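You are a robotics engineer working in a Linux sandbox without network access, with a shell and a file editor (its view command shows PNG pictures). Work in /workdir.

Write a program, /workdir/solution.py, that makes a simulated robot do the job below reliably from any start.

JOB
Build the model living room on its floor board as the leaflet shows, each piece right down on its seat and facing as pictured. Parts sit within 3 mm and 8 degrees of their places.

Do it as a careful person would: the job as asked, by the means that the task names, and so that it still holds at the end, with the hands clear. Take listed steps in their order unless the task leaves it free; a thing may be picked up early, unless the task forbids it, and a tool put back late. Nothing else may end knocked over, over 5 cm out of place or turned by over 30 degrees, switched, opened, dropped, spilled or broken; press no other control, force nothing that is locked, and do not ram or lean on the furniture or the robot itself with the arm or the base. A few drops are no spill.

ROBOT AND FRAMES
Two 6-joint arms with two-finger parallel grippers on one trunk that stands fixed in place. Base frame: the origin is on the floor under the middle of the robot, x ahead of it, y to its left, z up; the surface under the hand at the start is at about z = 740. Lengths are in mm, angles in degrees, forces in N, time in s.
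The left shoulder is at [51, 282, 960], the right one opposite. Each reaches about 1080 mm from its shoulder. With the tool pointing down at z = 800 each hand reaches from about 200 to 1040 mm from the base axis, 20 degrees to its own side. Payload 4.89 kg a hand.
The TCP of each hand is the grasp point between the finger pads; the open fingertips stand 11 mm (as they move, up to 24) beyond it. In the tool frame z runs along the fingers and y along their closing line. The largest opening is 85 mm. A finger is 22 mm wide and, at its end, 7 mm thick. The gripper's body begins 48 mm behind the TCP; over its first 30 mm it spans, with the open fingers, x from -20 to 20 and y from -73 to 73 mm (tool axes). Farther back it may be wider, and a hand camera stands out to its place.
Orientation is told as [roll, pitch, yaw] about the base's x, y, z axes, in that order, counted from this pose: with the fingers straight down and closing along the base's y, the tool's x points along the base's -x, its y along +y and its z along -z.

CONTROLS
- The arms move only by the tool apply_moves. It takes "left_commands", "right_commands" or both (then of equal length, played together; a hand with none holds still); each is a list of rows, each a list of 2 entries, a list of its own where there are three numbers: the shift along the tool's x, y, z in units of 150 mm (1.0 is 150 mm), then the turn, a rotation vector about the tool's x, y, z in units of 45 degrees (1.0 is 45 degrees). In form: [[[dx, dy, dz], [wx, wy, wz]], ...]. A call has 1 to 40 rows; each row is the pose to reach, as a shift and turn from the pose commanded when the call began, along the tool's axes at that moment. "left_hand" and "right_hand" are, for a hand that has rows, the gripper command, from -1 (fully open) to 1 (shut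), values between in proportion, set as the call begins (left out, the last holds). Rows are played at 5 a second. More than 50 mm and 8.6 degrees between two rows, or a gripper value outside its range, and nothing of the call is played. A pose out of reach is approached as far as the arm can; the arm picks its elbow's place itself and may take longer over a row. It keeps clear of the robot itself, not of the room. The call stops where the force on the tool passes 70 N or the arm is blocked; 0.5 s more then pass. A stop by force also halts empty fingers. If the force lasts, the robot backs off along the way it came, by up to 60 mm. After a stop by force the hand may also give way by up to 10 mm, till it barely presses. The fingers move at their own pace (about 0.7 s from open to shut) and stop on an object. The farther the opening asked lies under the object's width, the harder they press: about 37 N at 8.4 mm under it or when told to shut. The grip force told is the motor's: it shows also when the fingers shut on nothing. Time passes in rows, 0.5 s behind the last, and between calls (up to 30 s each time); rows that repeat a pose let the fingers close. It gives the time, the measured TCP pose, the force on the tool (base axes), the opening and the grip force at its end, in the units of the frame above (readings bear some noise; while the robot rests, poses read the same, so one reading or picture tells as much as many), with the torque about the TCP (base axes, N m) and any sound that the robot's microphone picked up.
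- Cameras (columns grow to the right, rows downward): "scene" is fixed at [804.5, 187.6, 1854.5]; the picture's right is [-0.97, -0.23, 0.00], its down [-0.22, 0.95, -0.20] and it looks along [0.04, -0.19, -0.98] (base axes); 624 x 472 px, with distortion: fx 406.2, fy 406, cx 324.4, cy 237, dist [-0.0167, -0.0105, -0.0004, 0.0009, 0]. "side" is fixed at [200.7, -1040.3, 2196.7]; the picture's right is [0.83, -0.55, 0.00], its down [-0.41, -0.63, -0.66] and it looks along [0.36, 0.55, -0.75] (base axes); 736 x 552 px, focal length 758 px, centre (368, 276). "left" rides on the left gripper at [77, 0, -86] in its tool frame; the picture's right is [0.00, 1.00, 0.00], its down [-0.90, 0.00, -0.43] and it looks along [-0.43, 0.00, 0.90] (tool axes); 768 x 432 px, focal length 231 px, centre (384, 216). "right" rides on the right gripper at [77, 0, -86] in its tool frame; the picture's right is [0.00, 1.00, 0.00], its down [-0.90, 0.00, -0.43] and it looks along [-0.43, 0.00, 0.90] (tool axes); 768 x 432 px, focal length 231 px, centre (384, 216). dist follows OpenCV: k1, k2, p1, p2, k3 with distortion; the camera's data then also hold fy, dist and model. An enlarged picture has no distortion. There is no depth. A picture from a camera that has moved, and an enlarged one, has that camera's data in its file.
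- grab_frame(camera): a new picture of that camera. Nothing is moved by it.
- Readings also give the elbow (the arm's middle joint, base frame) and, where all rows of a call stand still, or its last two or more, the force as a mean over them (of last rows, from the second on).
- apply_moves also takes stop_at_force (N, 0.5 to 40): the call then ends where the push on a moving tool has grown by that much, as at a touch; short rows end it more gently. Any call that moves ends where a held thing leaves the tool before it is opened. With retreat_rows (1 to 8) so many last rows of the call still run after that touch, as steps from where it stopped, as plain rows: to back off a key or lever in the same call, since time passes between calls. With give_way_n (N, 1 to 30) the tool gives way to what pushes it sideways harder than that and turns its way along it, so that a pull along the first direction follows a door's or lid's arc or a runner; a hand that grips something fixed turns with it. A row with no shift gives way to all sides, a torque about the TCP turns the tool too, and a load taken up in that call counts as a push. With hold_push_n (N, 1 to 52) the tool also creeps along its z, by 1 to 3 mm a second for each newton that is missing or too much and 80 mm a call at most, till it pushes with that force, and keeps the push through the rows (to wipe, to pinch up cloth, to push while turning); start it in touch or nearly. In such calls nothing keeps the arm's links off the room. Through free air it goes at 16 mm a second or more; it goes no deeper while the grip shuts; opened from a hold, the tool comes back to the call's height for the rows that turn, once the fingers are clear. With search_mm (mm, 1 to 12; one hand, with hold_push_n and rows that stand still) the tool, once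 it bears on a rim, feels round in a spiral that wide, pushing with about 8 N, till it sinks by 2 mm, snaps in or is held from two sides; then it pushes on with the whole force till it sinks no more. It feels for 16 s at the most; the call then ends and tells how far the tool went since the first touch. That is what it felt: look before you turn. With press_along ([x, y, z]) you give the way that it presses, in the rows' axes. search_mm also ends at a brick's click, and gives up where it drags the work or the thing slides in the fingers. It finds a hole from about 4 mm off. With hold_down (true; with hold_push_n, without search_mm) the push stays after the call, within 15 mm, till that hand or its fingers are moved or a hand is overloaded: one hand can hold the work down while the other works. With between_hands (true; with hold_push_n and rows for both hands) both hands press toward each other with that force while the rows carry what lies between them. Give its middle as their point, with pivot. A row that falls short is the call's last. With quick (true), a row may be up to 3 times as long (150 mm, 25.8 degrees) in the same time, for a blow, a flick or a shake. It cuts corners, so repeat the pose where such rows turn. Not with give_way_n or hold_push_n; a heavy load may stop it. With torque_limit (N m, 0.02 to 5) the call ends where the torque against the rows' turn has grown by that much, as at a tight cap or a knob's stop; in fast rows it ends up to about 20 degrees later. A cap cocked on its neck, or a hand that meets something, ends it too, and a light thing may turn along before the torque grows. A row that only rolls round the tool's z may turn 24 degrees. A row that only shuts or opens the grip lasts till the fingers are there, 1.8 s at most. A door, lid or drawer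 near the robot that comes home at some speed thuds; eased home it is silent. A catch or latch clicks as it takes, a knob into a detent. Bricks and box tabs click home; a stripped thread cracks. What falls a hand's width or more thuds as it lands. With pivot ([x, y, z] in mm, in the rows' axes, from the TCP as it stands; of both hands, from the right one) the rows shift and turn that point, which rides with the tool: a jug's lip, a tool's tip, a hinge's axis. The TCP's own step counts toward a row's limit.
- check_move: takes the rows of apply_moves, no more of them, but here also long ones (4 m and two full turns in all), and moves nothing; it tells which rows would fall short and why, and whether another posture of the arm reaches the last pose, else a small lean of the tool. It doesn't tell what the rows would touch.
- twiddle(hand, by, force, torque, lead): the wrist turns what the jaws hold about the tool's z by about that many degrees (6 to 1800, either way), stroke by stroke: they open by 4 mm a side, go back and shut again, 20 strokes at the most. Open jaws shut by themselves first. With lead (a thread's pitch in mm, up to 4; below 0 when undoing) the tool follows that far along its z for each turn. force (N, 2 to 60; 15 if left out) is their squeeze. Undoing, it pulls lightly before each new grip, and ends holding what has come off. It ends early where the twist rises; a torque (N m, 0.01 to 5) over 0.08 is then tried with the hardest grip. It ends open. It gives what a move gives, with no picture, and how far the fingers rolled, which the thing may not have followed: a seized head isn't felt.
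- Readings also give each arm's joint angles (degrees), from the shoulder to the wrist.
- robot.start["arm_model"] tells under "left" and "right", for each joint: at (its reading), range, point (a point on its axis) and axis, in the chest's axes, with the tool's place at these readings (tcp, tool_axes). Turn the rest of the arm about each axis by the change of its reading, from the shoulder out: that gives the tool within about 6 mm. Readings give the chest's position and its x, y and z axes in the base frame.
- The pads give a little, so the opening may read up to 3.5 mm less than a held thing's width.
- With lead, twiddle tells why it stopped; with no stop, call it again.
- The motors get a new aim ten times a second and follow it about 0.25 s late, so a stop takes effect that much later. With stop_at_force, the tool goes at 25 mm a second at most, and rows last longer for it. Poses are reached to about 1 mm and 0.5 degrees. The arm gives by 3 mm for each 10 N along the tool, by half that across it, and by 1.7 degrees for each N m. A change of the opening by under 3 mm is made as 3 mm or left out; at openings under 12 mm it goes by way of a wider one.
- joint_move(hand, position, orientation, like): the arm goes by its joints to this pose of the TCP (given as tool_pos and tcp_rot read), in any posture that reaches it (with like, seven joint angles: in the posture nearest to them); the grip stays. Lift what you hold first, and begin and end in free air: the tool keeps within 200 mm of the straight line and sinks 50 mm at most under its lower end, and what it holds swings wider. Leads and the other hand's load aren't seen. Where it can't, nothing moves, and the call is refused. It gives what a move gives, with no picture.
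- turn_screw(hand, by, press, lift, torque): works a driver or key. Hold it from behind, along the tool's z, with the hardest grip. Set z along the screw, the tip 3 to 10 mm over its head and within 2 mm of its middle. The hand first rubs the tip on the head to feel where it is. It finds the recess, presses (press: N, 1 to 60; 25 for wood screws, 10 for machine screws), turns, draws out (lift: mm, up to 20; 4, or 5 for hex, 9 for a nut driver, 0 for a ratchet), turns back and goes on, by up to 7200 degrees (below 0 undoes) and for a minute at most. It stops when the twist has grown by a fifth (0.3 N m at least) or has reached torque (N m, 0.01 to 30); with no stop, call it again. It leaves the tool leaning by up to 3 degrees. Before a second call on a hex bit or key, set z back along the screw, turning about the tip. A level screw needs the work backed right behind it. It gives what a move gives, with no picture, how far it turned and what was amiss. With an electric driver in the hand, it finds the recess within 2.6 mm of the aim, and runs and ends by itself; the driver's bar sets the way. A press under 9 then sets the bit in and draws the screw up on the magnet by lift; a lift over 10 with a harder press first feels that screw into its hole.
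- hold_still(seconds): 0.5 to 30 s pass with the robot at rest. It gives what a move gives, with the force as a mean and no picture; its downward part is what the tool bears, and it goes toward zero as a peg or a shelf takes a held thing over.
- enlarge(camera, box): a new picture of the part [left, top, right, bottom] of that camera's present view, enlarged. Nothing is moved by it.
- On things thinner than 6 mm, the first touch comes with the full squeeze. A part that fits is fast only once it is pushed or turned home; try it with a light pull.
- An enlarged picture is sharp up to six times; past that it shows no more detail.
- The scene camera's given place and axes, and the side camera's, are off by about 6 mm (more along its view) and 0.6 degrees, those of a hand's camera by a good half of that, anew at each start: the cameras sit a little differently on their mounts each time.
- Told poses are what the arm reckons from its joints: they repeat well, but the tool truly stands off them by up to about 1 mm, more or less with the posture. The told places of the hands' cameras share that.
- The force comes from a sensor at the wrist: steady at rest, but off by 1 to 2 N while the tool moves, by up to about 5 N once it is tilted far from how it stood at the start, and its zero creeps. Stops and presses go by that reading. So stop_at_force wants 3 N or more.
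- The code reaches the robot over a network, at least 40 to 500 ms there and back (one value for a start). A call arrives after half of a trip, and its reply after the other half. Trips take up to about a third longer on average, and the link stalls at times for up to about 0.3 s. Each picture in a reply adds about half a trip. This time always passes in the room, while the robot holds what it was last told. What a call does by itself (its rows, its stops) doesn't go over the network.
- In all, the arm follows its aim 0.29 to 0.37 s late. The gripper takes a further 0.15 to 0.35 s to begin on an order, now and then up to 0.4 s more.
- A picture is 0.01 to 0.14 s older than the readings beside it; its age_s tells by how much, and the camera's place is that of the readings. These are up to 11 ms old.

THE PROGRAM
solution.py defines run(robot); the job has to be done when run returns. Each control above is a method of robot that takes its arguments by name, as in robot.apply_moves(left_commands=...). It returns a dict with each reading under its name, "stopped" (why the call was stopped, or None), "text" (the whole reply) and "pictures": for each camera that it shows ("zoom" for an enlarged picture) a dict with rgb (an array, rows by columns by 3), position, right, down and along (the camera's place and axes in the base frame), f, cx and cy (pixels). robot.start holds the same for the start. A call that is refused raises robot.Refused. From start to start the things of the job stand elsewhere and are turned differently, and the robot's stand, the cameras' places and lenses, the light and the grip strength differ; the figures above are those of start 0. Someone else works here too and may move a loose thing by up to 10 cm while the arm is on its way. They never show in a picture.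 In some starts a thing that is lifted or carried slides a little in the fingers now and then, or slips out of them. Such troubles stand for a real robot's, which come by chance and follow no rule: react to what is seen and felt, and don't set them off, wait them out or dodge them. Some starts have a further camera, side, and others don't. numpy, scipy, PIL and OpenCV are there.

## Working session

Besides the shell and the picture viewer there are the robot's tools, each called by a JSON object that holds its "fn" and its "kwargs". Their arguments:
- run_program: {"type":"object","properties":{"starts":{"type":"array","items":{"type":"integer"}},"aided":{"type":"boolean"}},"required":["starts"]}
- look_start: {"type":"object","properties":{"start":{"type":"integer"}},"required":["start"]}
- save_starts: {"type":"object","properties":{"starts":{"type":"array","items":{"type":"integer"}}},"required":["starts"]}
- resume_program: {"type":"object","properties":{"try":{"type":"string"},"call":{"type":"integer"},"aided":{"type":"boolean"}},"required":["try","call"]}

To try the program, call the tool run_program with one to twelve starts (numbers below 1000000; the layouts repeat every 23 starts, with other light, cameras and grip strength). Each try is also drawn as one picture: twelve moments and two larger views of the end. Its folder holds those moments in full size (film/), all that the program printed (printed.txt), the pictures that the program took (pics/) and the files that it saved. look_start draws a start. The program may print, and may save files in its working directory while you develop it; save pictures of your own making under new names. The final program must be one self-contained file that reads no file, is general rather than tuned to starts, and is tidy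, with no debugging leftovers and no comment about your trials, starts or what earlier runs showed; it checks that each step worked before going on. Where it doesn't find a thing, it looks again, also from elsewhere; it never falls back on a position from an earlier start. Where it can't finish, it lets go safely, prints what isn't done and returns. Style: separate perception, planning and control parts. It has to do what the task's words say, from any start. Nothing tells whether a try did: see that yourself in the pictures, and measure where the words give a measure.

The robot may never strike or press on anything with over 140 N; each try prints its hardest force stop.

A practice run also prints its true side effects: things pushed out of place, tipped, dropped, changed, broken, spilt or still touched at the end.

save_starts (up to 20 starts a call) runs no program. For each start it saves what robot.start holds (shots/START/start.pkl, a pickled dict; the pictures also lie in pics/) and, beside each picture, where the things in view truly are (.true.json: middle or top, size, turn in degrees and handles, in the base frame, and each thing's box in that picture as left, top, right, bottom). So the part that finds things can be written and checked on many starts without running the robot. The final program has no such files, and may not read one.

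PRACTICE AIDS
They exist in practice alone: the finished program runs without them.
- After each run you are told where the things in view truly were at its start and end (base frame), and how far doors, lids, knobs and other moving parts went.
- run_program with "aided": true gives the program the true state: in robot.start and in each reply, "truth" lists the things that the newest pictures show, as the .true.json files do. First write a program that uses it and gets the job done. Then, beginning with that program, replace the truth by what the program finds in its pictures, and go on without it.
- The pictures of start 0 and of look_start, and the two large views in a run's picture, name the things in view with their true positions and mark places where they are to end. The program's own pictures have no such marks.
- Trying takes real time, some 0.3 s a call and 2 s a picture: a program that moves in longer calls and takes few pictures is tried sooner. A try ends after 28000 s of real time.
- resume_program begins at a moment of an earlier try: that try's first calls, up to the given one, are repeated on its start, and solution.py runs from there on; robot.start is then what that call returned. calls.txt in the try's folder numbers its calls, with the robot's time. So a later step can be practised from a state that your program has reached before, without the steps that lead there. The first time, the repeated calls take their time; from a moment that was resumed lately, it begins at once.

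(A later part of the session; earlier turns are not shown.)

```bash
cd /workdir && sed -n 1,330p src/p5_planning.py
```

```text
# ======================================================================================
# Planning: clearance and routes
# ======================================================================================

Load = namedtuple("Load", "piece pose width")  # pose: the piece's, in the tool frame


class Terrain:
    """The table and all on it as maps of heights, with the things widened by a margin."""

    CORNER, SHAPE, CELLS_PER_MM = np.array([300.0, -850.0]), (2100, 3200), 2

    def __init__(self, room, but=None):
        self.table, self.maps = room.table, {}
        self.shapes = sorted((apply(thing.pose, solid.corners) for thing in room.things(but)
                              for solid in thing.part.solids), key=lambda shape: shape[:, 2].max())

    def heights(self, margin):
        """In tenths of a mm over the table."""
        if margin not in self.maps:
            heights = self.maps[margin] = np.zeros(self.SHAPE, np.int16)
            ring = margin * unit([step for step in lattice(2, 1)[:, :2] if np.abs(step).max() == 2])
            for shape in self.shapes:
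                cells = (shape[:, None, :2] + ring - self.CORNER) * self.CELLS_PER_MM - 0.5
                border = cv2.convexHull(np.int32(16 * cells.reshape(-1, 2)[:, ::-1]).copy())
                cv2.fillConvexPoly(heights, border, 10 * (shape[:, 2].max() - self.table), shift=4)
        return self.maps[margin]

    def headroom(self, frames, points, margin):
        """For each frame, the least height over the terrain of points given in that frame."""
        frames = np.float32(frames).reshape(-1, 4, 4)
        world = frames[:, :3, :3] @ np.float32(points).T + frames[:, :3, 3:]
        row, column = (np.int32((world[:, k] - float(self.CORNER[k])) * self.CELLS_PER_MM)
                       .clip(0, self.SHAPE[k] - 1) for k in (0, 1))
        ground = self.heights(margin)[row, column] * np.float32(0.1)
        return (world[:, 2] - ground).min(axis=1) - self.table


@functools.cache
def hand_points(gap, wider):
    """Points on the fingers, and on the rest of the hand, swept between two openings."""
    boxes = hand_boxes(gap, wider)
    slim = boxes[:, 1, 0] - boxes[:, 0, 0] < 25
    return tuple(np.vstack([block(*box.T).cloud(spacing) for box in boxes[chosen]])
                 for chosen, spacing in ((slim, 4), (~slim, 9)))


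def arm_clear(hand, tools, terrain):
    """Whether the wrist's joints stay well over the terrain."""
    links = solve_arm(hand, np.reshape(tools, (-1, 4, 4))).links[:, 1:]
    frames = np.tile(np.eye(4), links.shape[:2] + (1, 1))
    frames[..., :3, 3] = links
    return terrain.headroom(frames, [0 * Z], 60).reshape(links.shape[:2]).min(axis=1) > 70


def in_the_open(hand, tools, gap, load, terrain, margin=12):
    """Whether hand, wrist and load keep a margin from everything in each of the poses."""
    points = list(hand_points(round(gap), round(gap)))
    if load:
        points.append(apply(load.pose, load.piece.part.cloud))
    headroom = terrain.headroom(tools, np.vstack(points), margin)
    return (headroom > margin - 2) & arm_clear(hand, tools, terrain)


def drawn_in(hand, tool, slack):
    """The pose, moved level toward the shoulder as far as the arm needs to keep some slack."""
    inward = unit((shoulder(hand) - solve_arm(hand, tool).links[-1]) * [1, 1, 0])
    for _ in range(3):
        tool = pose(inward * max(slack - solve_arm(hand, tool).slack, 0)) @ tool
    return tool


def stand_off(hand, tool, gap, terrain, least):
    """The pose, drawn back along the fingers, in which the empty hand is in the open."""
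    poses = [drawn_in(hand, tool @ shift(z=-back), 3) for back in np.arange(least, least + 50, 8)]
    for margin in (12, 4, 1):
        clear = in_the_open(hand, poses, gap, None, terrain, margin)
        if clear.any():
            return poses[clear.argmax()]
    return poses[-1]


def gate(hand, tool, gap, load, terrain):
    """The lowest pose over this one in which the hand and its load have some room all round."""
    poses = [drawn_in(hand, shift(z=up) @ tool, 2) for up in np.arange(HOVER, 160, 6)]
    return poses[in_the_open(hand, poses, gap, load, terrain, 8).argmax()]


def by_joints(hand, start, goal, step=45.0, step_angle=8.0):
    """Poses from start (left out) to goal along which all joints turn evenly."""
    ends, count = [solve_arm(hand, tool).joints for tool in (start, goal)], 1
    while True:
        path = [tool_at(hand, joints) for joints in np.linspace(*ends, count + 1)]
        excess = max(max(np.linalg.norm((b - a)[:3, 3]) / step, angle_between(a, b) / step_angle)
                     for a, b in itertools.pairwise(path))
        if excess <= 1:
            return path[1:-1] + [goal]
        count = int(np.ceil(count * excess))


def route(hand, start, goal, gap, load, terrain):
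    """The lowest way up, across and down that stays clear of everything, or None."""
    def rising(tool, height):
        slack = min(solve_arm(hand, tool).slack, 10)
        return [drawn_in(hand, shift(z=up) @ tool, min(slack + up / 10, 10))
                for up in np.linspace(0, height, int(np.ceil(height / 30)) + 1)]

    for extra in (0, 15, 30, 50, 75, 100, 130, 170, 220):
        top = max(start[2, 3], goal[2, 3]) + extra
        for heights in ((extra, 0), (0, extra), (top - start[2, 3], top - goal[2, 3])):
            up, down = rising(start, heights[0]), rising(goal, heights[1])
            across = [up[-1]] + by_joints(hand, up[-1], down[-1], 12, 4)
            if (in_the_open(hand, across, gap, load, terrain).all()
                    and in_the_open(hand, down[1:] + across[:1], gap, load, terrain, 1).all()):
                return up[1:] + by_joints(hand, up[-1], down[-1], 35 if load else 45) + down[-2::-1]
    return None


def aimed(target, azimuth, lean, spin, distance, raised=18.0):
    """The tool pose whose camera sees a target somewhat above the middle of its picture."""
    sight = pose(target) @ turn(Z, azimuth) @ turn(Y, -lean) @ turn(Z, spin) @ TOOL_DOWN
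    return sight @ shift(z=-distance) @ turn(Y, -raised) @ turn(Z, 90) @ inverse(CAMERA_MOUNT)


def viewpoints(hand, now, piece, frame, room, earlier=()):
    """Tool poses, best first, for a good look at a piece that is thought to be in a pose.

    They keep the hand higher than any piece whose place isn't known.
    """
    terrain, others, options = Terrain(room), room.blinds(piece), []
    middle, skin = apply(frame, piece.part.middle), apply(frame, thinned(60, piece.part.skin)[0]) + Z
    nearest = max(215, 2.4 * piece.part.radius)
    marked = [-frame[:3, k] for k, marks in ((1, piece.part.front), (2, piece.part.socket))
              if marks and abs(frame[2, k]) < 0.7][:1]
    sides = {heading(-marked[0]): 0, heading(marked[0]): 1} if marked else {
        heading(middle - shoulder(hand)): 0}
    if earlier:
        sides = {0: 0, 120: 0, 240: 0}
    for azimuth, aside, lean in itertools.product(sides, (0, -25, 25, -50, 50), (36, 48, 24, 12)):
        eye = apply(aimed(middle, azimuth + aside, lean, 0, nearest), CAMERA_MOUNT[:3, 3])
        cost = (sides[azimuth] + 5 * hidden_by(others, eye, skin).mean() + (aside / 50) ** 2
                + abs(lean - 36) / 25
                + sum(15 * max(0.45 - abs(unit(eye - middle) @ normal), 0) for normal in marked))
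        if earlier:
            cost = 5 * hidden_by(others, eye, skin).mean() + abs(lean - 36) / 25 + sum(
                8 * max(unit(eye - middle) @ unit(view.eye - middle) - 0.5, 0) for view in earlier)
        options += [(cost + farther / 100, aimed(middle, azimuth + aside, lean, spin, nearest + farther))
                    for spin in range(0, 360, 45) for farther in (0, 50, 120)]
    costs, tools = (np.array(column) for column in zip(*options))
    posture = solve_arm(hand, tools)
    costs += np.abs(posture.joints - solve_arm(hand, now).joints).max(axis=1) / 200
    order = np.argsort(costs)
    unseen = max((other.part.size[2] + 45 for other in room.lost()), default=0)
    order = order[(in_reach(posture, 10) & (tools[:, 2, 3] > room.table + unseen))[order]]
    return (tools[k] for k in order if in_the_open(hand, tools[k], FULL_GAP, None, terrain, 30)[0])


# ======================================================================================
# Planning: grasps and moves
# ======================================================================================

Grasps = namedtuple("Grasps", "poses widths centres costs")
# tipping: the (tool pose, span) stages by which the fingers tip a part before they grip it.
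Move = namedtuple("Move", "hand grasp width take opening target release cost tipping",
                  defaults=[()])

STEEPEST_TILT = 71
HOVER = 18.0
# From roomy to tight: the fingers' play on each side of a part, their clearance, and its cost.
ELBOW_ROOM = [(9, 7, 0.0), (6, 4, 0.3), (4, 2.5, 0.9), (3, 1, 2.0), (2, 0.4, 3.5)]


def pad_places(face, least_share):
    """Ways to lay a finger's pad on a rectangle, given as (low, high) in x and z.

    Gives rows of tilt, the fingertip's x and z, the x and z of the middle of contact, and cost.
    """
    side, back = (grid.ravel() for grid in np.mgrid[-10:11:2, 1:38:2])
    weight = np.minimum(back / 6, 1) * np.minimum((11.5 - np.abs(side)) / 5, 1) * (back < 30)
    middle, half = face.mean(axis=0), np.maximum(np.ptp(face, axis=0) / 2, 3)
    strides = np.clip(half // 15, 1.5, 4)
    tips = np.array(list(itertools.product(*(
        middle[k] + lattice(half[k] + 12, strides[k], [[1]])[:, 0] for k in (0, 1)))))
    rows = []
    for tilt in range(-180, 180, 5):
        cos, sin = np.cos(np.radians(tilt)), np.sin(np.radians(tilt))
        pad = np.c_[side * cos + back * sin, back * cos - side * sin]
        inside = (half + 1 - np.abs(tips[:, None] + pad - middle)).clip(0, 2).prod(axis=2) / 4
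        area, count = inside @ weight, inside.sum(axis=1) + 1e-6
        off_middle = (inside @ side / count / 8) ** 2 + ((inside @ back / count - 11) / 9) ** 2
        rows.append(np.c_[np.full(len(tips), tilt), tips, tips + inside @ pad / count[:, None],
                          off_middle, area][inside @ (back > 35) == 0])
    rows = np.vstack(rows)
    share = rows[:, 6] / rows[:, 6].max()
    rows[:, 5] -= 1.2 * np.log(share + 1e-6)
    rows = rows[share > least_share, :6]
    rows = rows[np.argsort(rows[:, 5])]
    kinds = np.c_[rows[:, 0], np.round((rows[:, 3:5] - middle) / strides), rows[:, 5] // 0.4]
    return rows[np.unique(kinds, axis=0, return_index=True)[1]]


def grasps_across(clamp, axis, least_share):
    """The ways to grip a solid across one of its axes, as a list of Grasps."""
    bases = {"x": [turn(Z, 90)], "y": [np.eye(4)], "z": [turn(X, 90)],
             "o": [turn(Z, angle) for angle in range(0, 180, 20)]}[axis]
    corners = apply(inverse(bases[0]), clamp.corners)
    near, far = corners[:, 1].min(), corners[:, 1].max()
    face = corners[corners[:, 1] > far - 0.3][:, ::2]
    places = pad_places(np.array([face.min(axis=0), face.max(axis=0)]), least_share)
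    tips, centres = (np.insert(places[:, k:k + 2], 1, (near + far) / 2, axis=1) for k in (1, 3))
    tilted = {tilt: turn(Y, tilt) @ TOOL_DOWN for tilt in set(places[:, 0])}
    poses = np.array([tilted[tilt] for tilt in places[:, 0]])
    poses[:, :3, 3] = tips - fingertip(far - near) * poses[:, :3, 2]
    return [Grasps(base @ poses @ turn(Z, flip), np.full(len(poses), far - near),
                   apply(base, centres), places[:, 5]) for base in bases for flip in (0, 180)]


@functools.cache
def grasps(part, fallen):
    """All ways to grip a part, as tool poses in its frame."""
    found = [some for clamp, axes in part.clamps[:None if fallen else 1]
             for axis in axes if fallen or axis != "z"
             for some in grasps_across(clamp, axis, 0.12 if fallen else 0.25)]
    poses, widths, centres, costs = (np.concatenate(column) for column in zip(*found))
    return Grasps(poses, widths, centres, costs + 2 * ~shows_a_corner(part, poses))


def shows_a_corner(part, tools):
    """Whether the hand's camera sees an end of a held part, and so where along it the grip is."""
    corners = block(*np.transpose([part.middle - part.size / 2, part.middle + part.size / 2])).corners
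    local = (corners - tools[:, None, :3, 3]) @ tools[:, :3, :3]
    bearing = np.degrees(np.arctan2(*(local - CAMERA_MOUNT[:3, 3]).T[::2])).T
    nearer_half = local[..., 2] <= np.median(local[..., 2], axis=1, keepdims=True)
    return ((bearing > -55) & (bearing < 12) & nearer_half).any(axis=1)


def grasps_for(piece):
    """The grasps of its part, with those like the ones that have failed made dearer."""
    poses, widths, centres, costs = grasps(piece.part, not upright(piece.pose))
    if piece.part.clamps[0][1] == "o" and abs(piece.pose[2, 2]) < 0.9:
        rolled = turn(Z, heading(piece.pose[2]))
        poses, centres = rolled @ poses, apply(rolled, centres)
    for failed in piece.failed_grasps:
        costs = costs + 2 * (np.sum(poses[:, :3, :3] * failed[:3, :3], axis=(1, 2)) > 2.9)
    return Grasps(poses, widths, centres, costs)


def posture_costs(hand, tools):
    """How awkward each tool pose, and the one a little over it, is for the arm."""
    tilt = np.degrees(np.arccos(-tools[:, 2, 2].clip(-1, 1)))
    costs = np.full(len(tools), np.inf)
    fair = (tilt < STEEPEST_TILT) & (np.abs(tools[:, 2, 1]) < 0.75)
    low, high = solve_arm(hand, tools[fair]), solve_arm(hand, shift(z=HOVER) @ tools[fair])
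    strain = 3 * np.exp(-np.minimum(low.slack, high.slack).clip(0) / 5)
    costs[fair] = np.where(in_reach(low) & in_reach(high), (tilt[fair] / 50) ** 2 + strain
                           + (low.joints[:, 5] / 300) ** 2 + 8 * tools[fair, 2, 1] ** 2, np.inf)
    return costs


def over_the_table(tools, widths, terrain):
    """A quick test of which tool poses keep the hand off the table."""
    clear = np.zeros(len(tools), bool)
    for width in np.unique(widths):
        boxes, chosen = hand_boxes(width), tools[widths == width, 2]
        lowest = (chosen[:, :3] @ boxes.mean(axis=1).T
                  - np.abs(chosen[:, :3]) @ np.ptp(boxes, axis=1).T / 2).min(axis=1)
        clear[widths == width] = chosen[:, 3] + lowest > terrain.table + 1.8
    return clear


def elbow_room(hand, tools, widths, terrain, letting_go):
    """For each tool pose, the opening that there is room for and the cost of its tightness."""
    openings, costs = np.zeros(len(tools)), np.full(len(tools), np.inf)
    free = arm_clear(hand, tools, terrain)
    for (play, margin, cost), width in itertools.product(ELBOW_ROOM, np.unique(np.round(widths))):
        chosen = np.flatnonzero(free & np.isinf(costs) & (np.round(widths) == width))
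        opening = min(width + (play + 2 if letting_go else 2 * play), FULL_GAP)
        fingers, body = hand_points(width, opening)
        for points, aside, over, back in ((fingers, margin, 1.8, 0), (body, 7, margin + 4, 0),
                                          (fingers, margin, 2, 25), (body, 7, 4, 45)):
            chosen = chosen[terrain.headroom(tools[chosen] @ shift(z=-back), points, aside) > over]
        lowest = terrain.headroom(tools[chosen], fingers, margin)
        openings[chosen], costs[chosen] = opening, cost + (4 - lowest).clip(0) ** 2 / 5
    return openings, costs


def fits_hand(part, tool, gap, margin=3.5):
    """Whether the part stays out of the hand's way; the tool is given in the part's frame."""
    boxes, points = hand_boxes(gap + 9), apply(inverse(tool), part.cloud)[:, None]
    return not ((points > boxes[:, 0] - margin) & (points < boxes[:, 1] + margin)).all(axis=2).any()


def best_move(hand, piece, start, target, terrain, limit=np.inf):
    """The cheapest way for a hand to take a piece from one pose to another, or None.

    With start None, it is the cheapest way to put the piece there.
    """
    part, (poses, widths, centres, costs) = piece.part, grasps_for(piece)
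    levers = np.linalg.norm(((centres - part.balance) @ target[:3, :3].T)[:, :2], axis=1)
    costs, order = costs + levers / 40, np.arange(len(poses))
    for frame in [target] if start is None else [target, start]:
        order = order[poses[order, :3, 2] @ frame[2, :3] < -np.cos(np.radians(STEEPEST_TILT))]
        order = order[over_the_table(frame @ poses[order], widths[order], terrain)]
        costs[order] += posture_costs(hand, frame @ poses[order])
    order, best = order[np.argsort(costs[order])], None
    for first in range(0, min(len(order), 6000), 150):
        batch = order[first:first + 150]
        batch = batch[costs[batch] < limit]
        if not len(batch):
            break
        releases, tight = elbow_room(hand, target @ poses[batch], widths[batch], terrain, True)
        totals, openings = costs[batch] + tight, releases.copy()
        if start is not None:
            left = totals < limit
            openings[left], tight = elbow_room(hand, start @ poses[batch[left]],
                                               widths[batch[left]], terrain, False)
            totals[left] += tight
        for k in np.argsort(totals):
            grasp, width = poses[batch[k]], widths[batch[k]]
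            if totals[k] < limit and fits_hand(part, grasp, width):
                limit, take = totals[k], None if start is None else start @ grasp
                best = Move(hand, grasp, width, take, openings[k], target, releases[k], limit)
    return best


def cheapest_move(piece, start, targets, terrain):
    """The best move by either hand to one of the (pose, extra cost) targets, or None."""
    best = None
```

```bash
cd /workdir && sed -n 331,625p src/p5_planning.py
```

```text
    for (target, extra), hand in itertools.product(targets, HANDS):
        limit = best.cost - extra if best else np.inf
        move = limit > 0 and best_move(hand, piece, start, target, terrain, limit)
        best = move._replace(cost=move.cost + extra) if move else best
    return best


def like_targets(part, place, start):
    """The poses that are as good as a place, with the costs of turning a part to them."""
    return sorted(((like, angle_between(start, like) / (90 if part.turns else 400))
                   for like in part.likes(nearest_like(part, place, start), 40)),
                  key=lambda target: target[1])


def leant(target, lean):
    """A target with its top leaning a little toward the robot, which spares the arm's reach."""
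    return turn(Y, -lean, target[:3, 3] - 10 * X) @ target


def within_reach(hand, load, target):
    """The target, leant by a little if need be, such that the arm can take the load there."""
    targets = np.array([leant(target, lean) for lean in np.arange(0, 2.6, 0.5)])
    costs = posture_costs(hand, targets @ inverse(load.pose))
    return next(iter(targets[np.isfinite(costs)]), None)


def astride(grasp, width, depth, skew):
    """A grasp of a slab's top, skewed with both fingertips over the edge, and the span it takes."""
    side, sin, cos = np.sign(skew), abs(np.sin(np.radians(skew))), np.cos(np.radians(skew))
    deep = max(depth, (8 + width * sin) / cos)
    span = width * cos + deep * sin
    skewed = shift(z=deep - depth) @ turn(X, skew, (0, side * width / 2, fingertip(width)))
    return grasp @ skewed @ shift(y=side * (width - span) / 2), span


def tipping_stages(hand, piece, grasp, width, terrain):
    """The (tool pose, span)s by which the fingers draw a slab's top in till they lie flat on it."""
    tool = piece.pose @ grasp
    side = np.sign(tool[:3, 1] @ (shoulder(hand) - tool[:3, 3]))
    depth = piece.part.size[2] - grasp[2, 3] + fingertip(width)
    near_edge = apply(tool, (0, side * width / 2, grasp[2, 3]))
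    skewed, spans = zip(*(astride(grasp, width, depth, side * skew) for skew in range(0, 46, 2)))
    stages = []
    for lean in range(0, 31, 2):
        slab = turn(tool[:3, 0], side * lean, near_edge) @ piece.pose
        reached = np.flatnonzero(in_reach(solve_arm(hand, slab @ np.array(skewed)), 4))
        if not len(reached) or terrain.headroom(slab, piece.part.cloud, 3) < -1:
            break
        stages.append((slab @ skewed[reached[0]], spans[reached[0]]))
        if reached[0] == 0:
            return stages
    return []


def tipping_move(piece, target, terrain):
    """A move for a slab that stands out of reach: the fingers come aslant and tip it into reach."""
    hand, part, start = nearer_hand(piece.middle), piece.part, piece.pose
    poses, widths, centres, costs = grasps_for(piece)
    plumb = np.flatnonzero(((start @ poses)[:, 2, 2] < -0.999) & (widths < 35))
    releases, snug = elbow_room(hand, target @ poses[plumb], widths[plumb], terrain, True)
    costs = (costs[plumb] + np.linalg.norm((centres[plumb] - part.balance)[:, :2], axis=1) / 60
             + posture_costs(hand, target @ poses[plumb]) + snug
             + (solve_arm(hand, start @ poses[plumb]).slack / 90) ** 2)
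    for cost, k, release in sorted(zip(costs, plumb, releases)):
        stages = (np.isfinite(cost) and fits_hand(part, poses[k], widths[k])
                  and tipping_stages(hand, piece, poses[k], widths[k], terrain))
        if stages:
            take, span = stages[0]
            opening, tight = elbow_room(hand, take[None], np.array([span]), terrain, False)
            if np.isfinite(tight) and fits_hand(part, inverse(start) @ take, span, 1.5):
                return Move(hand, poses[k], widths[k], take, opening[0], target, release, cost, stages)
    return None


def free_spots(piece, room, terrain):
    """Places on the table, in easy reach and best first, with room to put a piece down."""
    spots = room.ground(30, piece.part.radius + 40)
    reach = from_shoulders(spots).min(axis=0)
    spots = spots[(reach > 560) & (reach < 830)]
    frames = np.array([pose(spot) for spot in spots * [1, 1, 0] + room.table * Z])
    radius = np.hypot(*piece.part.size[:2]) / 2 if upright(piece.pose) else piece.part.radius
    roomy = sum(terrain.headroom(frames, [0 * Z], round(radius) + margin) > -1
                for margin in (70, 45, 25))
    costs, chosen = np.linalg.norm(spots - piece.middle, axis=1) - 110 * roomy, []
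    for k in np.argsort(costs):
        if roomy[k] and all(np.linalg.norm(spots[k] - other) > 150 for other in chosen):
            chosen.append(spots[k])
    return chosen[:6]


def landing(hand, load, room):
    """A pose on the table, upright if may be, where the hand can put its load down, or None."""
    piece, terrain = load.piece, Terrain(room, load.piece)
    for rest, spot in itertools.product(piece.part.rests(), free_spots(piece, room, terrain)):
        targets = np.array([pose(spot) @ turn(Z, angle) @ rest for angle in range(0, 360, 20)])
        tools = targets @ inverse(load.pose)
        costs = posture_costs(hand, tools) + elbow_room(
            hand, shift(z=3) @ tools, np.full(len(tools), load.width), terrain, True)[1]
        if np.isfinite(costs.min()):
            return targets[costs.argmin()]
    return None


def move_to_seat(piece, start, seat, terrain):
    """The best move onto a seat, or None; with start None, whichever way it could be gripped."""
    likes = like_targets(piece.part, seat, piece.pose if start is None else start)
    price = 0.5 if piece.part in WALLS else 2.0
    targets = [(leant(like, lean), extra + price * lean) for lean in range(4) for like, extra in likes]
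    return cheapest_move(piece, start, targets, terrain)


def rocked(piece, lean):
    """The pose into which fingers that come a little aslant rock a piece as they shut."""
    frame = turn(Y, -lean, piece.middle + piece.part.size[2] / 3 * Z) @ piece.pose
    sunk = piece.corners[:, 2].min() - apply(frame, piece.part.hull.corners)[:, 2].min()
    return shift(z=sunk) @ frame


def move_to_stop(piece, stop, terrain):
    """A move of an upright piece to a place on the table, or None."""
    targets = like_targets(piece.part, stop, piece.pose)
    return (cheapest_move(piece, piece.pose, targets, terrain)
            or tipping_move(piece, stop, terrain)
            or cheapest_move(piece, rocked(piece, 2.5), targets, terrain)
            or cheapest_move(piece, rocked(piece, 5), targets, terrain))


def move_to_rest(piece, start, spot, rest, terrain):
    likes = [rest] if upright(rest) else piece.part.likes(rest, 90)
    targets = [(pose(spot) @ turn(Z, angle) @ like, 0) for angle in range(0, 360, 60) for like in likes]
    return cheapest_move(piece, start, targets, terrain)


def clearing_move(piece, room):
    """A move to a free part of the table; it turns a fallen piece upright, or half-way there."""
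    terrain = Terrain(room, piece)
    spots = free_spots(piece, room, terrain)[:3]
    if upright(piece.pose):
        moves = (move_to_stop(piece, pose(spot) @ turn(Z, -90), terrain) for spot in spots)
        return next(filter(None, moves), None)
    any_move = None
    for spot, rest in itertools.product(spots[:2], piece.part.rests()):
        move = move_to_rest(piece, piece.pose, spot, rest, terrain)
        if move and (upright(rest) or move_to_rest(piece, move.target, spot, np.eye(4), terrain)):
            return move
        any_move = any_move or move
    return any_move


def plan(piece, seat, room):
    """The next move for a piece and whether it leads to the seat or only to a better grip.

    With no move, it tells whether the seat (and not the piece's own place) lacks the room.
    """
    terrain = Terrain(room, piece)
    ideal, direct = (move_to_seat(piece, start, seat, terrain) for start in (None, piece.pose))
    if ideal is None or direct and direct.cost < ideal.cost + 4.5:
        return direct, True
    clearing = clearing_move(piece, room)
    spots = free_spots(piece, room, terrain) if clearing else []
    for spot, angle in itertools.product(spots, (0, -45, 45, -90, 90)):
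        stop = pose(spot) @ turn(Z, heading(seat[:3, 0]) + angle)
        onward = move_to_seat(piece, stop, seat, terrain)
        move = onward and onward.cost < ideal.cost + 4 and move_to_stop(piece, stop, terrain)
        if move and not (direct and direct.cost < max(move.cost, onward.cost) + 1.5):
            return move, False
    return (direct, True) if direct else (clearing, False)


def in_the_way(piece, place, room):
    """The loose piece that takes most room from a piece at a place, or None."""
    def crowding(other):
        apart = other.corners[:, None, :2] - apply(place, piece.part.cloud[::5])[:, :2]
        inside = other.part.hull.distance(apply(inverse(other.pose) @ place, piece.part.cloud))
        nearest = min(np.linalg.norm(apart, axis=2).min(), inside.min())
        return other.corners[:, 2].max() - place[2, 3] + 30 - nearest

    loose = [other for other in room.loose() if other is not piece and crowding(other) > 0]
    return max(loose, key=crowding, default=None)


# ======================================================================================
# Planning: a wall that lies flat, and is too wide for the fingers
# ======================================================================================

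# holds: for each hand in use, the tool's pose in the part's frame; path: the part's poses.
Haul = namedtuple("Haul", "holds path")

DRAG_TURN = 0.28  # degrees that fingertips can turn a slab for each mm that they drag it


def end_holds(part, frame, axis, tilt):
    """For each hand, the hold that sets its shut fingertips against one end of a slab."""
    slab, holds = part.solids[0], {}
    along = apply(turn(axis, tilt), unit(frame[2, :3] * (axis - 1)))
    for hand, side in HANDS.items():
        out = axis * np.copysign(1, side * frame[1, :3] @ axis)
        end = pose(slab.middle + out * np.ptp(slab.corners @ axis) / 2,
                   np.c_[out, np.cross(along, out), along])
        holds[hand] = end @ turn(Y, -12) @ shift(11, 0, -fingertip(0))
    return holds


def parted(holds, by):
    """The two holds, each drawn away from the other."""
    out = unit((holds["left"] - holds["right"])[:3, 3])
    return {hand: pose(by * side * out) @ holds[hand] for hand, side in HANDS.items()}


def can_follow(holds, path):
    """Whether the arms, keeping apart, reach these holds on a part all along its path."""
    postures = [solve_arm(hand, np.array(path) @ hold) for hand, hold in holds.items()]
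    links = [np.hstack(np.linspace(p.links[:, :-1], p.links[:, 1:], 5)) for p in postures]
    return (all(in_reach(posture, 8).all() for posture in postures)
            and all(np.linalg.norm(a[:, None] - b[:, :, None], axis=3).min() > 160
                    for a, b in itertools.pairwise(links)))


def glide(part, start, target, step, step_angle):
    """Poses from start to target between which the part's middle goes straight."""
    ends = [frame @ pose(part.middle) for frame in (start, target)]
    return [start] + [frame @ pose(-part.middle) for frame in line(*ends, step, step_angle)]


def two_handed_haul(piece, start, target, axis, terrain):
    """A way for both hands to lift a slab by its ends along an axis to a target, or None."""
    def fits(holds):
        return all(terrain.headroom(frame @ hold, np.vstack(hand_points(0, 0)), 3) > 2
                   and arm_clear(hand, frame @ hold, terrain)
                   for hand, hold in holds.items() for frame in (start, target))

    def clear(holds, path):
        return all(in_the_open(hand, np.array(path) @ hold, 0, Load(piece, inverse(hold), 0),
                               terrain).all() for hand, hold in holds.items())

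    rise = apply(target - start, piece.part.middle)[2]
    for tilt in (35, -35, 25, -25, 45, -45, 10, -10):
        holds = end_holds(piece.part, start, axis, tilt)
        if can_follow(holds, [start, target]) and fits(holds) and fits(parted(holds, 10)):
            for up in max(rise, 0) + np.arange(20, 160, 25):
                across = glide(piece.part, shift(z=up) @ start, shift(z=up - rise) @ target, 20, 5)
                if can_follow(holds, across) and clear(holds, across):
                    return Haul(holds, [start, *line(start, across[0], 15, 5), *across[1:],
                                        *line(across[-1], target, 8, 5)])
    return None


def dragging_haul(piece, target, terrain):
    """A way for one hand's open fingertips to drag a slab over the table to a target, or None."""
    path = glide(piece.part, piece.pose, target, 8, 3)
    if len(path) < 5 or terrain.headroom(np.array(path[3:]), piece.part.cloud, 3).min() < -3:
        return None
    top = apply(piece.pose, piece.part.core) + 10 * Z
    frames = np.array([shift(z=30) @ piece.pose, *path])
    for tilt, hand, azimuth in itertools.product(range(0, 55, 10), HANDS, (0, 30, -30, 70, -70)):
        tool = pose(top) @ turn(Z, azimuth) @ turn(Y, -tilt) @ TOOL_DOWN
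        hold = inverse(piece.pose) @ tool @ shift(-11 * np.sign(tilt), 0, -fingertip(FULL_GAP))
        if (can_follow({hand: hold}, frames)
                and in_the_open(hand, frames @ hold, FULL_GAP, None, terrain, 8).all()):
            return Haul({hand: hold}, path)
    return None


def righting_hauls(piece, room):
    """Tries at the next haul toward standing a fallen wall up, the most direct ones first."""
    def raising(start, spot):
        return two_handed_haul(piece, start, pose(spot) @ turn(Z, heading(start[:3, 0])), X, terrain)

    def slid(spot, angle=0):
        return pose((spot - piece.middle) * [1, 1, 0]) @ turn(Z, angle, piece.middle) @ piece.pose

    terrain, spots = Terrain(room, piece), room.ground(20, piece.part.radius)
    spots = spots[~room.over_board(spots, 75)]
    spots = spots[np.argsort(np.linalg.norm(spots - piece.middle, axis=1))]
    reach = from_shoulders(spots).max(axis=0)
    shared = spots[reach < 950]
    yield from (raising(piece.pose, spot) for spot in shared[::7])
    if piece.corners[:, 2].min() > room.table + 5:
        flat = pose(axes=swing(piece.pose[:3, 1], piece.pose[2, 1] * Z)[:3, :3] @ piece.pose[:3, :3])
        flat = pose(-apply(flat, piece.part.middle)) @ shift(z=piece.part.size[1] / 2) @ flat
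        for axis, spot in itertools.product((X, Z), shared[::7]):
            yield two_handed_haul(piece, piece.pose, pose(spot) @ flat, axis, terrain)
    square = -heading(piece.pose[:3, 0]) % 180 - 90
    for spot in shared:
        limit = DRAG_TURN * np.linalg.norm((spot - piece.middle)[:2])
        for angle in set(np.clip(square + np.array([-20, 0, 20]), -limit, limit)):
            if all(raising(slid(spot, angle + error), spot) for error in (-6, 6)):
                yield dragging_haul(piece, slid(spot, angle), terrain)
    for spot in spots[np.argsort(reach)][::3]:
        yield dragging_haul(piece, slid(spot), terrain)


def righting_haul(piece, room):
    flat = piece.part in WALLS and abs(piece.pose[2, 1]) > 0.6
    return next(filter(None, righting_hauls(piece, room)), None) if flat else None
```

```bash
cd /workdir && cat src/p6_control.py
```

```text
# ======================================================================================
# Control
# ======================================================================================

HOME_WITHIN = 2.4
SEARCHES = 3


class Setback(Exception):
    """A step didn't go as planned."""


class Unseen(Setback):
    """A piece doesn't show where it was thought to be."""


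class Arm:
    """One arm: its readings, what it holds, and its moves."""

    def __init__(self, robot, hand):
        self.robot, self.hand = robot, hand
        self.bias, self.load = np.zeros(6), None
        self.home = shift(420, 480 * HANDS[hand], 1050) @ TOOL_DOWN
        self.note(robot.start)

    def note(self, reply):
        def reading(name):
            return reply[f"{self.hand}_{name}"]

        axes = Rotation.from_euler("xyz", reading("tcp_rot"), degrees=True).as_matrix()
        self.told = pose(reading("tool_pos"), axes) @ TOOL_DOWN
        self.gap, self.squeeze = reading("finger_gap"), reading("grip_force")
        self.force = np.array(reading("contact_force"))

    def stands_at(self, tool):
        """Takes note of where the tool really is at the present readings."""
        self.bias = np.r_[(tool - self.told)[:3, 3], turn_between(self.told, tool)]

    @property
    def tool(self):
        return motion(self.bias, self.told[:3, 3]) @ self.told

    def rows(self, path):
        return [[(step[:3, 3] / 150).tolist(), (turn_between(np.eye(4), step) / 45).tolist()]
                for step in inverse(self.tool) @ np.array(path)]

    def follow(self, path, gap=None, **options):
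        """Moves through the poses; tells why the robot stopped short, if it did."""
        if gap is not None:
            options[f"{self.hand}_hand"] = float(np.clip(1 - 2 * gap / FULL_GAP, -1, 1))
        for first in range(0, len(path), 40):
            rows = self.rows(path[first:first + 40])
            reply = self.robot.apply_moves(**{f"{self.hand}_commands": rows}, **options)
            self.note(reply)
            if reply["stopped"]:
                return reply["stopped"]
        return None

    def through(self, *poses, step=25.0, **options):
        """Moves in straight lines and comes to rest."""
        path = [row for a, b in itertools.pairwise([self.tool, *poses]) for row in line(a, b, step, 5)]
        return self.follow(path + path[-1:], **options)

    def reach(self, *poses, **options):
        """Like through, for a way on which nothing should stop the arm."""
        stopped = self.through(*poses, **options)
        if stopped:
            raise Setback(stopped)

    def press_down(self, path, force, **options):
        """Like follow, bearing down all the while."""
        down = -Z @ self.tool[:3, :3]
        return self.follow(path, hold_push_n=force, press_along=down.tolist(), **options)

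    def set_gap(self, gap):
        self.follow([self.tool] * 3, gap)

    def grip(self, width, gently):
        """Shuts the fingers on a thing; gently: no farther than it takes to hold it."""
        for gap in (width - 3, width - 6) if gently else (0, 0):
            self.set_gap(gap)
            if self.squeeze > 5:
                return

    @property
    def empty(self):
        return self.gap < 1.5 or self.squeeze < 1.5

    def over(self, target, height):
        """The tool pose that holds the load at a height over its target."""
        return shift(z=height) @ target @ inverse(self.load.pose)

    def height_over(self, target):
        if self.empty:
            raise Setback("it has slipped out of the fingers")
        return (self.tool @ self.load.pose - target)[2, 3]


class Worker:
    """Looks at, picks up and puts down single pieces."""

    def __init__(self, robot):
        self.robot, self.room = robot, Room()
        self.eyes = Eyes(robot, self.room)
        self.arms = {hand: Arm(robot, hand) for hand in HANDS}

    # ---- Getting about

    def go(self, arm, goal, gap=None):
        if distance(arm.tool, goal) < 6 and angle_between(arm.tool, goal) < 4:
            return arm.reach(goal, gap=gap)
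        terrain = Terrain(self.room, arm.load and arm.load.piece)
        path = route(arm.hand, arm.tool, goal, arm.gap if gap is None else gap, arm.load, terrain)
        if path is None:
            raise Setback("there is no clear way")
        stopped = arm.follow(path + path[-1:], gap)
        if stopped:
            raise Setback(stopped)

    def use(self, hand):
        """Parks every arm but the given one, and gives that."""
        for arm in self.arms.values():
            if arm.hand != hand and distance(arm.tool, arm.home) > 20:
                self.go(arm, arm.home, FULL_GAP)
        return self.arms.get(hand)

    def back_off(self, arm, distance=45.0):
        """Draws the empty hand back along its fingers and on till it is in the open."""
        arm.through(stand_off(arm.hand, arm.tool, arm.gap, Terrain(self.room), distance))

    # ---- Looking

    def overviews(self):
        """A view of the whole table from each fixed camera, with the arms out of the way."""
        for camera in ("scene", "side"):
            if camera in self.eyes.lenses:
                self.use(None)
                yield camera, self.eyes.overview(camera)

    def further_views(self):
        """Views for what the first overview doesn't show: from the side, then from the hands."""
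        if "side" in self.eyes.lenses:
            self.use(None)
            yield self.eyes.align("side", self.eyes.overview("side"))
        for (hand, side), aside, azimuth in itertools.product(HANDS.items(), (330, 60), (0, 50)):
            arm = self.use(hand)
            self.go(arm, aimed(self.room.board.middle + side * aside * Y, -side * azimuth, 30, 0, 420),
                    FULL_GAP)
            yield self.eyes.wide(arm)

    def board_shots(self):
        """Three (hand, view, fit)s of the board from each hand, or none if it doesn't show."""
        room, shots = self.room, []
        for hand, side in HANDS.items():
            arm = self.use(hand)
            for azimuth, lean, spin in ((0, 22, 0), (85, 38, 20), (10, 28, 165)):
                self.go(arm, aimed(room.board.middle + (-20, 30, 0), -side * azimuth, lean,
                                   -side * spin, 290, 8), FULL_GAP)
                view = self.eyes.middling(arm)
                fit = fit_board(room, view, 27)
                if fit.support > 0.5:
                    shots.append((hand, view, fit))
            if sum(shot[0] == hand for shot in shots) < 2:
                return []
        return shots

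    def get_bearings(self):
        """Finds the board, calibrates the cameras on it, and finds the pieces."""
        room = self.room
        for camera, view in itertools.chain(self.overviews(), self.overviews()):
            for board in search(BOARD, [np.eye(4)], view, room.ground(8))[:1]:
                room.board.pose = board.pose
                room.leaflet.pose = find_leaflet(room, view)
                shots = self.board_shots()
                if shots:
                    self.eyes.calibrate(shots)
                    room.leaflet.pose = find_leaflet(room, self.eyes.align(camera, view))
                    return self.track_down(view)
                room.board.pose = None
        raise Setback("the floor board isn't to be seen")

    def survey(self):
        """Checks all pieces from above and looks for those that aren't where they were."""
        view = next(self.overviews())[1]
        recheck(self.room, view, self.room.pieces)
        self.track_down(view)

    def track_down(self, first_view):
        """Searches one view after another for the lost pieces: upright, and then fallen."""
        room, views = self.room, itertools.chain([first_view], self.further_views())
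        sought = [piece for piece in room.lost() if piece.searches < SEARCHES]
        for piece in sought:
            piece.searches += 1
        while sought and (view := next(views, None)):
            ground = room.ground(3)
            ground = ground[view.contains(ground)]
            for piece in sought:
                if piece.last_pose is None:
                    self.follow_up(piece, search(piece.part, [np.eye(4)], view, ground, room.blinds()))
            for piece in sought:
                if piece.pose is None:
                    sightings = search(piece.part, piece.part.rests(), view, ground, room.blinds())[:3]
                    if piece.last_pose is not None and view is first_view:
                        sightings.append(Sighting(piece.last_pose, LIKELY, 1))
                    self.examine(piece, sorted(sightings, key=lambda lead: -lead.quality))
            sought = [piece for piece in sought if piece.pose is None]

    def follow_up(self, piece, sightings):
        """Takes a sure sighting as it is, and has a close look at doubtful ones."""
        for sighting in sightings[:3]:
            if sighting.quality > SURE:
                piece.pose = sighting.pose
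                return
            with contextlib.suppress(Unseen):
                self.inspect(piece, sighting.pose, *self.look_at(piece, sighting.pose))
                return

    def examine(self, piece, leads):
        """Looks from several sides at the places where a piece may lie anyhow, till it is found."""
        room, part, visited = self.room, piece.part, []
        for lead, *_ in leads:
            if piece.pose is None and all(distance(lead @ pose(part.middle), at) > 40 for at in visited):
                visited.append(lead @ pose(part.middle))
                with contextlib.suppress(Unseen):
                    views = []
                    for _ in range(3):
                        views.append(self.view_of(piece, lead, views)[1])
                    found = find_tumbled(part, lead, room.space_around(part, lead), views, room.blinds())
                    if found.quality > 0.8 * LIKELY:
                        frame = room.laid_level(part, found.pose)
                        self.inspect(piece, frame, *self.look_at(piece, frame))

    def view_of(self, piece, frame, earlier=()):
        """Takes a view, unlike the earlier ones, of a piece's supposed place; gives arm and view."""
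        arm = self.use(nearer_hand(frame[:3, 3]))
        place = next(viewpoints(arm.hand, arm.tool, piece, frame, self.room, earlier), None)
        if place is None:
            raise Unseen("there is no place to see it from")
        self.go(arm, place, FULL_GAP)
        return arm, self.eyes.wide(arm)

    def look_at(self, piece, frame):
        """Takes a wide and a close view, with a hand's camera, of where a piece is thought to be."""
        arm, wide = self.view_of(piece, frame)
        return wide, self.eyes.close(arm, wide, apply(frame, piece.part.hull.corners), 20)

    def inspect(self, piece, frame, wide, close):
        """Measures a loose piece, thought to be near a pose, and its neighbours from close by.

        Tells whether it shows which way round the piece is.
        """
        room, part = self.room, piece.part
        recheck(room, wide, [other for other in room.loose()
                             if other is not piece and distance(other.pose, frame) < 220])
        others = room.blinds(piece)
        sighting = find_near(part, frame, close, others)
        sighting, clear = right_way_round(part, sighting, [close], others)
        if sighting.quality < LIKELY or clashes(part, sighting.pose, others):
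            piece.lose()
            raise Unseen("it isn't where it was")
        piece.pose = sighting.pose
        return clear

    def check_seated(self, piece, seat, wide, close):
        """Whether the views show a piece right down on its seat; if so, that is noted."""
        room, part = self.room, piece.part
        place = nearest_like(part, room.seat_pose(seat), piece.pose)
        if distance(piece.pose, place) > 8 or angle_between(piece.pose, place) > 15:
            return False
        correction = board_correction(room, wide)
        fit = refit(part, inverse(correction) @ place, close, (1, 1, 1.5, 1.5, 1.5, 2),
                    others=room.blinds(piece))
        found = correction @ fit.pose
        place = nearest_like(part, place, found)
        if fit.support > 0.6 and distance(found, place) < 2.2 and angle_between(found, place) < 5:
            piece.pose, piece.seat = place, seat
        return piece.seat is seat

    def measure_load(self, arm, exactly):
        """The held piece's pose as the hand's camera shows it; exactly: taken against the board."""
        piece, others = arm.load.piece, self.room.blinds(arm.load.piece)
        wide = self.eyes.wide(arm)
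        fit = find_held(piece.part, arm.tool @ arm.load.pose, arm.tool @ shift(z=10), wide, others)
        piece.pose = fit.pose
        if exactly:
            close = self.eyes.close(arm, wide, piece.corners, 6)
            fit = find_held(piece.part, fit.pose, arm.tool @ shift(z=10), close, others)
            piece.pose = fit.pose
        if fit.support < 0.45:
            raise Setback("it doesn't show between the fingers")
        arm.load = arm.load._replace(pose=inverse(arm.tool) @ fit.pose)
        if exactly:
            arm.stands_at(board_correction(self.room, wide) @ arm.tool)
        return arm.tool @ arm.load.pose

    # ---- Handling

    def close_in(self, arm, piece, move):
        """Brings the open fingers round a piece; gives the pose before, and the piece's drift."""
        room = self.room
        ready = stand_off(arm.hand, move.take, move.opening, Terrain(room), 30)
        self.go(arm, ready, move.opening)
        close = self.eyes.close(arm, self.eyes.wide(arm), piece.corners, 12)
        sighting = find_near(piece.part, piece.pose, close, room.blinds(piece), (6, 24))
        drift = sighting.pose @ inverse(piece.pose)
        if (sighting.quality < 0.8 * LIKELY
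                or np.linalg.norm(apply(drift, piece.middle) - piece.middle) > 4):
            piece.lose()
            raise Setback("it has been moved")
        nudge = pose(apply(drift, move.take[:3, 3]) - move.take[:3, 3])
        if arm.through(*(drawn_in(arm.hand, nudge @ tool, 1) for tool in (ready, move.take)),
                       step=5, stop_at_force=5):
            self.give_up(arm, piece, move, ready, "the fingers met something on their way to it")
        return ready, nudge

    def give_up(self, arm, piece, move, ready, reason):
        """Draws the fingers back from a grasp that has failed."""
        arm.set_gap(move.opening)
        arm.through(ready)
        piece.failed_grasps.append(move.grasp)
        piece.lose()
        raise Setback(reason)

    def pick_up(self, arm, piece, move):
        ready, nudge = self.close_in(arm, piece, move)
        stages, jammed = [drawn_in(arm.hand, nudge @ tool, 1) for tool, _ in move.tipping], False
        if stages:
            arm.set_gap(move.tipping[0][1] + 5)
            jammed = arm.through(*stages, step=4, stop_at_force=20)
        if not jammed:
            arm.grip(move.width, gently=piece.part in FRAIL)
        if jammed or arm.empty or not -5 < arm.gap - move.width < (9 if stages else 4):
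            if stages:
                arm.set_gap(move.tipping[0][1] + 5)
                arm.through(stages[0], step=3, stop_at_force=15)
            self.give_up(arm, piece, move, ready, "the fingers didn't shut on it")
        arm.load = Load(piece, inverse(move.grasp), move.width)
        arm.reach(drawn_in(arm.hand, shift(z=HOVER) @ arm.tool, 2), step=9)
        self.measure_load(arm, False)

    def line_up(self, arm, target):
        """Brings the load over its target till the pictures agree; gives the target as aimed at."""
        piece = arm.load.piece
        self.go(arm, gate(arm.hand, arm.over(target, 0), arm.gap, arm.load,
                          Terrain(self.room, piece)))
        for _ in range(4):
            held = self.measure_load(arm, True)
            aim = within_reach(arm.hand, arm.load, nearest_like(piece.part, target, held))
            if aim is None:
                raise Setback("it can't be put down as it is held")
            hover = arm.over(aim, HOVER)
            if distance(hover, arm.tool) < 4 and angle_between(hover, arm.tool) < 3:
                break
            above = arm.over(aim, max(HOVER, (held - aim)[2, 3]))
            arm.reach(drawn_in(arm.hand, above, 1), hover, step=5, stop_at_force=6)
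        return aim

    def lower(self, arm, target, force):
        """Lowers the load till it bears; tells how high over its target it stopped."""
        arm.through(arm.over(target, 12), arm.over(target, -8), step=2, stop_at_force=force)
        return arm.height_over(target)

    def feel_for_seat(self, arm, target):
        """Rubs the load round on what it bears on till it drops in; tells how high it ends."""
        arm.press_down([arm.tool] * 2, 16, search_mm=4)
        return arm.height_over(target)

    def let_go(self, arm, place, opening):
        arm.load.piece.pose, arm.load = place, None
        arm.set_gap(opening)
        self.back_off(arm)

    def set_down(self, arm, move):
        """Puts the load on the table, to take it anew."""
        target = self.line_up(arm, move.target)
        self.lower(arm, target, 4)
        self.let_go(arm, nearest_like(arm.load.piece.part, move.target, target), move.release)

    def mount(self, arm, move, seat):
        """Puts the load on its seat and looks whether it sits there."""
        piece = arm.load.piece
        for _ in range(3):
            target = self.line_up(arm, move.target)
            if (self.lower(arm, target, 12) < HOME_WITHIN
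                    or self.feel_for_seat(arm, target) < HOME_WITHIN):
                break
            arm.reach(drawn_in(arm.hand, shift(z=HOVER - 5) @ arm.tool, 1), step=6)
        else:
            piece.failed_grasps.append(move.grasp)
            raise Setback("it won't go down on its seat")
        self.let_go(arm, nearest_like(piece.part, self.room.seat_pose(seat), target), move.release)
        wide = self.eyes.wide(arm)
        return self.check_seated(piece, seat, wide, self.eyes.close(arm, wide, piece.corners, 10))

    def drag(self, piece, haul):
        """Slides a flat piece over the table under one hand's fingertips."""
        (hand, hold), = haul.holds.items()
        arm, tools = self.use(hand), [frame @ hold for frame in haul.path]
        self.go(arm, shift(z=30) @ tools[0], FULL_GAP)
        arm.through(shift(z=-6) @ tools[0], step=3, stop_at_force=6)
        stopped = arm.press_down([arm.tool] * 2 + tools[1:], 10)
        piece.pose = level(piece.pose, arm.tool @ inverse(hold))
        self.back_off(arm, 10)
        self.back_off(arm, 25)
        if stopped:
            raise Setback(stopped)

    def both(self, holds, path, **options):
        """Moves both hands such that the frame in which they have these holds follows the path."""
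        for first in range(0, len(path), 40):
            frames = np.array(path[first:first + 40])
            reply = self.robot.apply_moves(**options, **{
                f"{hand}_commands": arm.rows(frames @ holds[hand]) for hand, arm in self.arms.items()})
            for arm in self.arms.values():
                arm.note(reply)
            if reply["stopped"]:
                return reply["stopped"]
        return None

    def lift_by_the_ends(self, piece, haul):
        """Carries a piece that is pinched between the shut fingers of both hands."""
        start, apart = haul.path[0], parted(haul.holds, 10)
        for hand, arm in self.arms.items():
            self.go(arm, stand_off(hand, start @ apart[hand], 0, Terrain(self.room), 30), 0)
            self.eyes.wide(arm)
            arm.reach(start @ apart[hand], step=5, stop_at_force=6)
        self.both(parted(haul.holds, -4), [start] * 2, stop_at_force=6)
        holds = {hand: inverse(start) @ arm.tool for hand, arm in self.arms.items()}
        stopped = self.both(holds, [start] * 2 + haul.path, hold_push_n=12, between_hands=True)
        piece.pose = self.arms["right"].tool @ inverse(holds["right"]) if stopped else haul.path[-1]
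        self.both(apart, [piece.pose] * 2, stop_at_force=30)
        for arm in self.arms.values():
            self.back_off(arm)
        if stopped:
            raise Setback(stopped)

    def put_aside(self, arm):
        """Sets the load down on the table by feel."""
        target = landing(arm.hand, arm.load, self.room)
        if target is None:
            raise Setback("there is no place to put it down")
        self.go(arm, drawn_in(arm.hand, arm.over(target, 45), 2))
        self.lower(arm, target, 4)
        self.let_go(arm, target, min(arm.load.width + 25, FULL_GAP))

    def recover(self):
        """Gets the hands empty and into the open after a setback."""
        for arm in self.arms.values():
            if arm.load and arm.empty:
                piece = arm.load.piece
                piece.pose, arm.load = arm.tool @ arm.load.pose, None
                piece.lose()
                arm.through(drawn_in(arm.hand, shift(z=40) @ arm.tool, 3), step=10)
            if arm.load or not in_the_open(arm.hand, arm.tool, arm.gap, None, Terrain(self.room), 30):
                arm.through(drawn_in(arm.hand, shift(z=40) @ arm.tool, 3), step=10)
            if arm.load:
                self.put_aside(arm)

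    def free_hands(self):
        """The last resort: lowers what is still held onto whatever is under it, and lets go."""
        for arm in self.arms.values():
            if arm.load:
                arm.through(shift(z=self.room.table - arm.tool[2, 3]) @ arm.tool, step=5, stop_at_force=4)
                self.let_go(arm, arm.tool @ arm.load.pose, min(arm.gap + 12, FULL_GAP))
```

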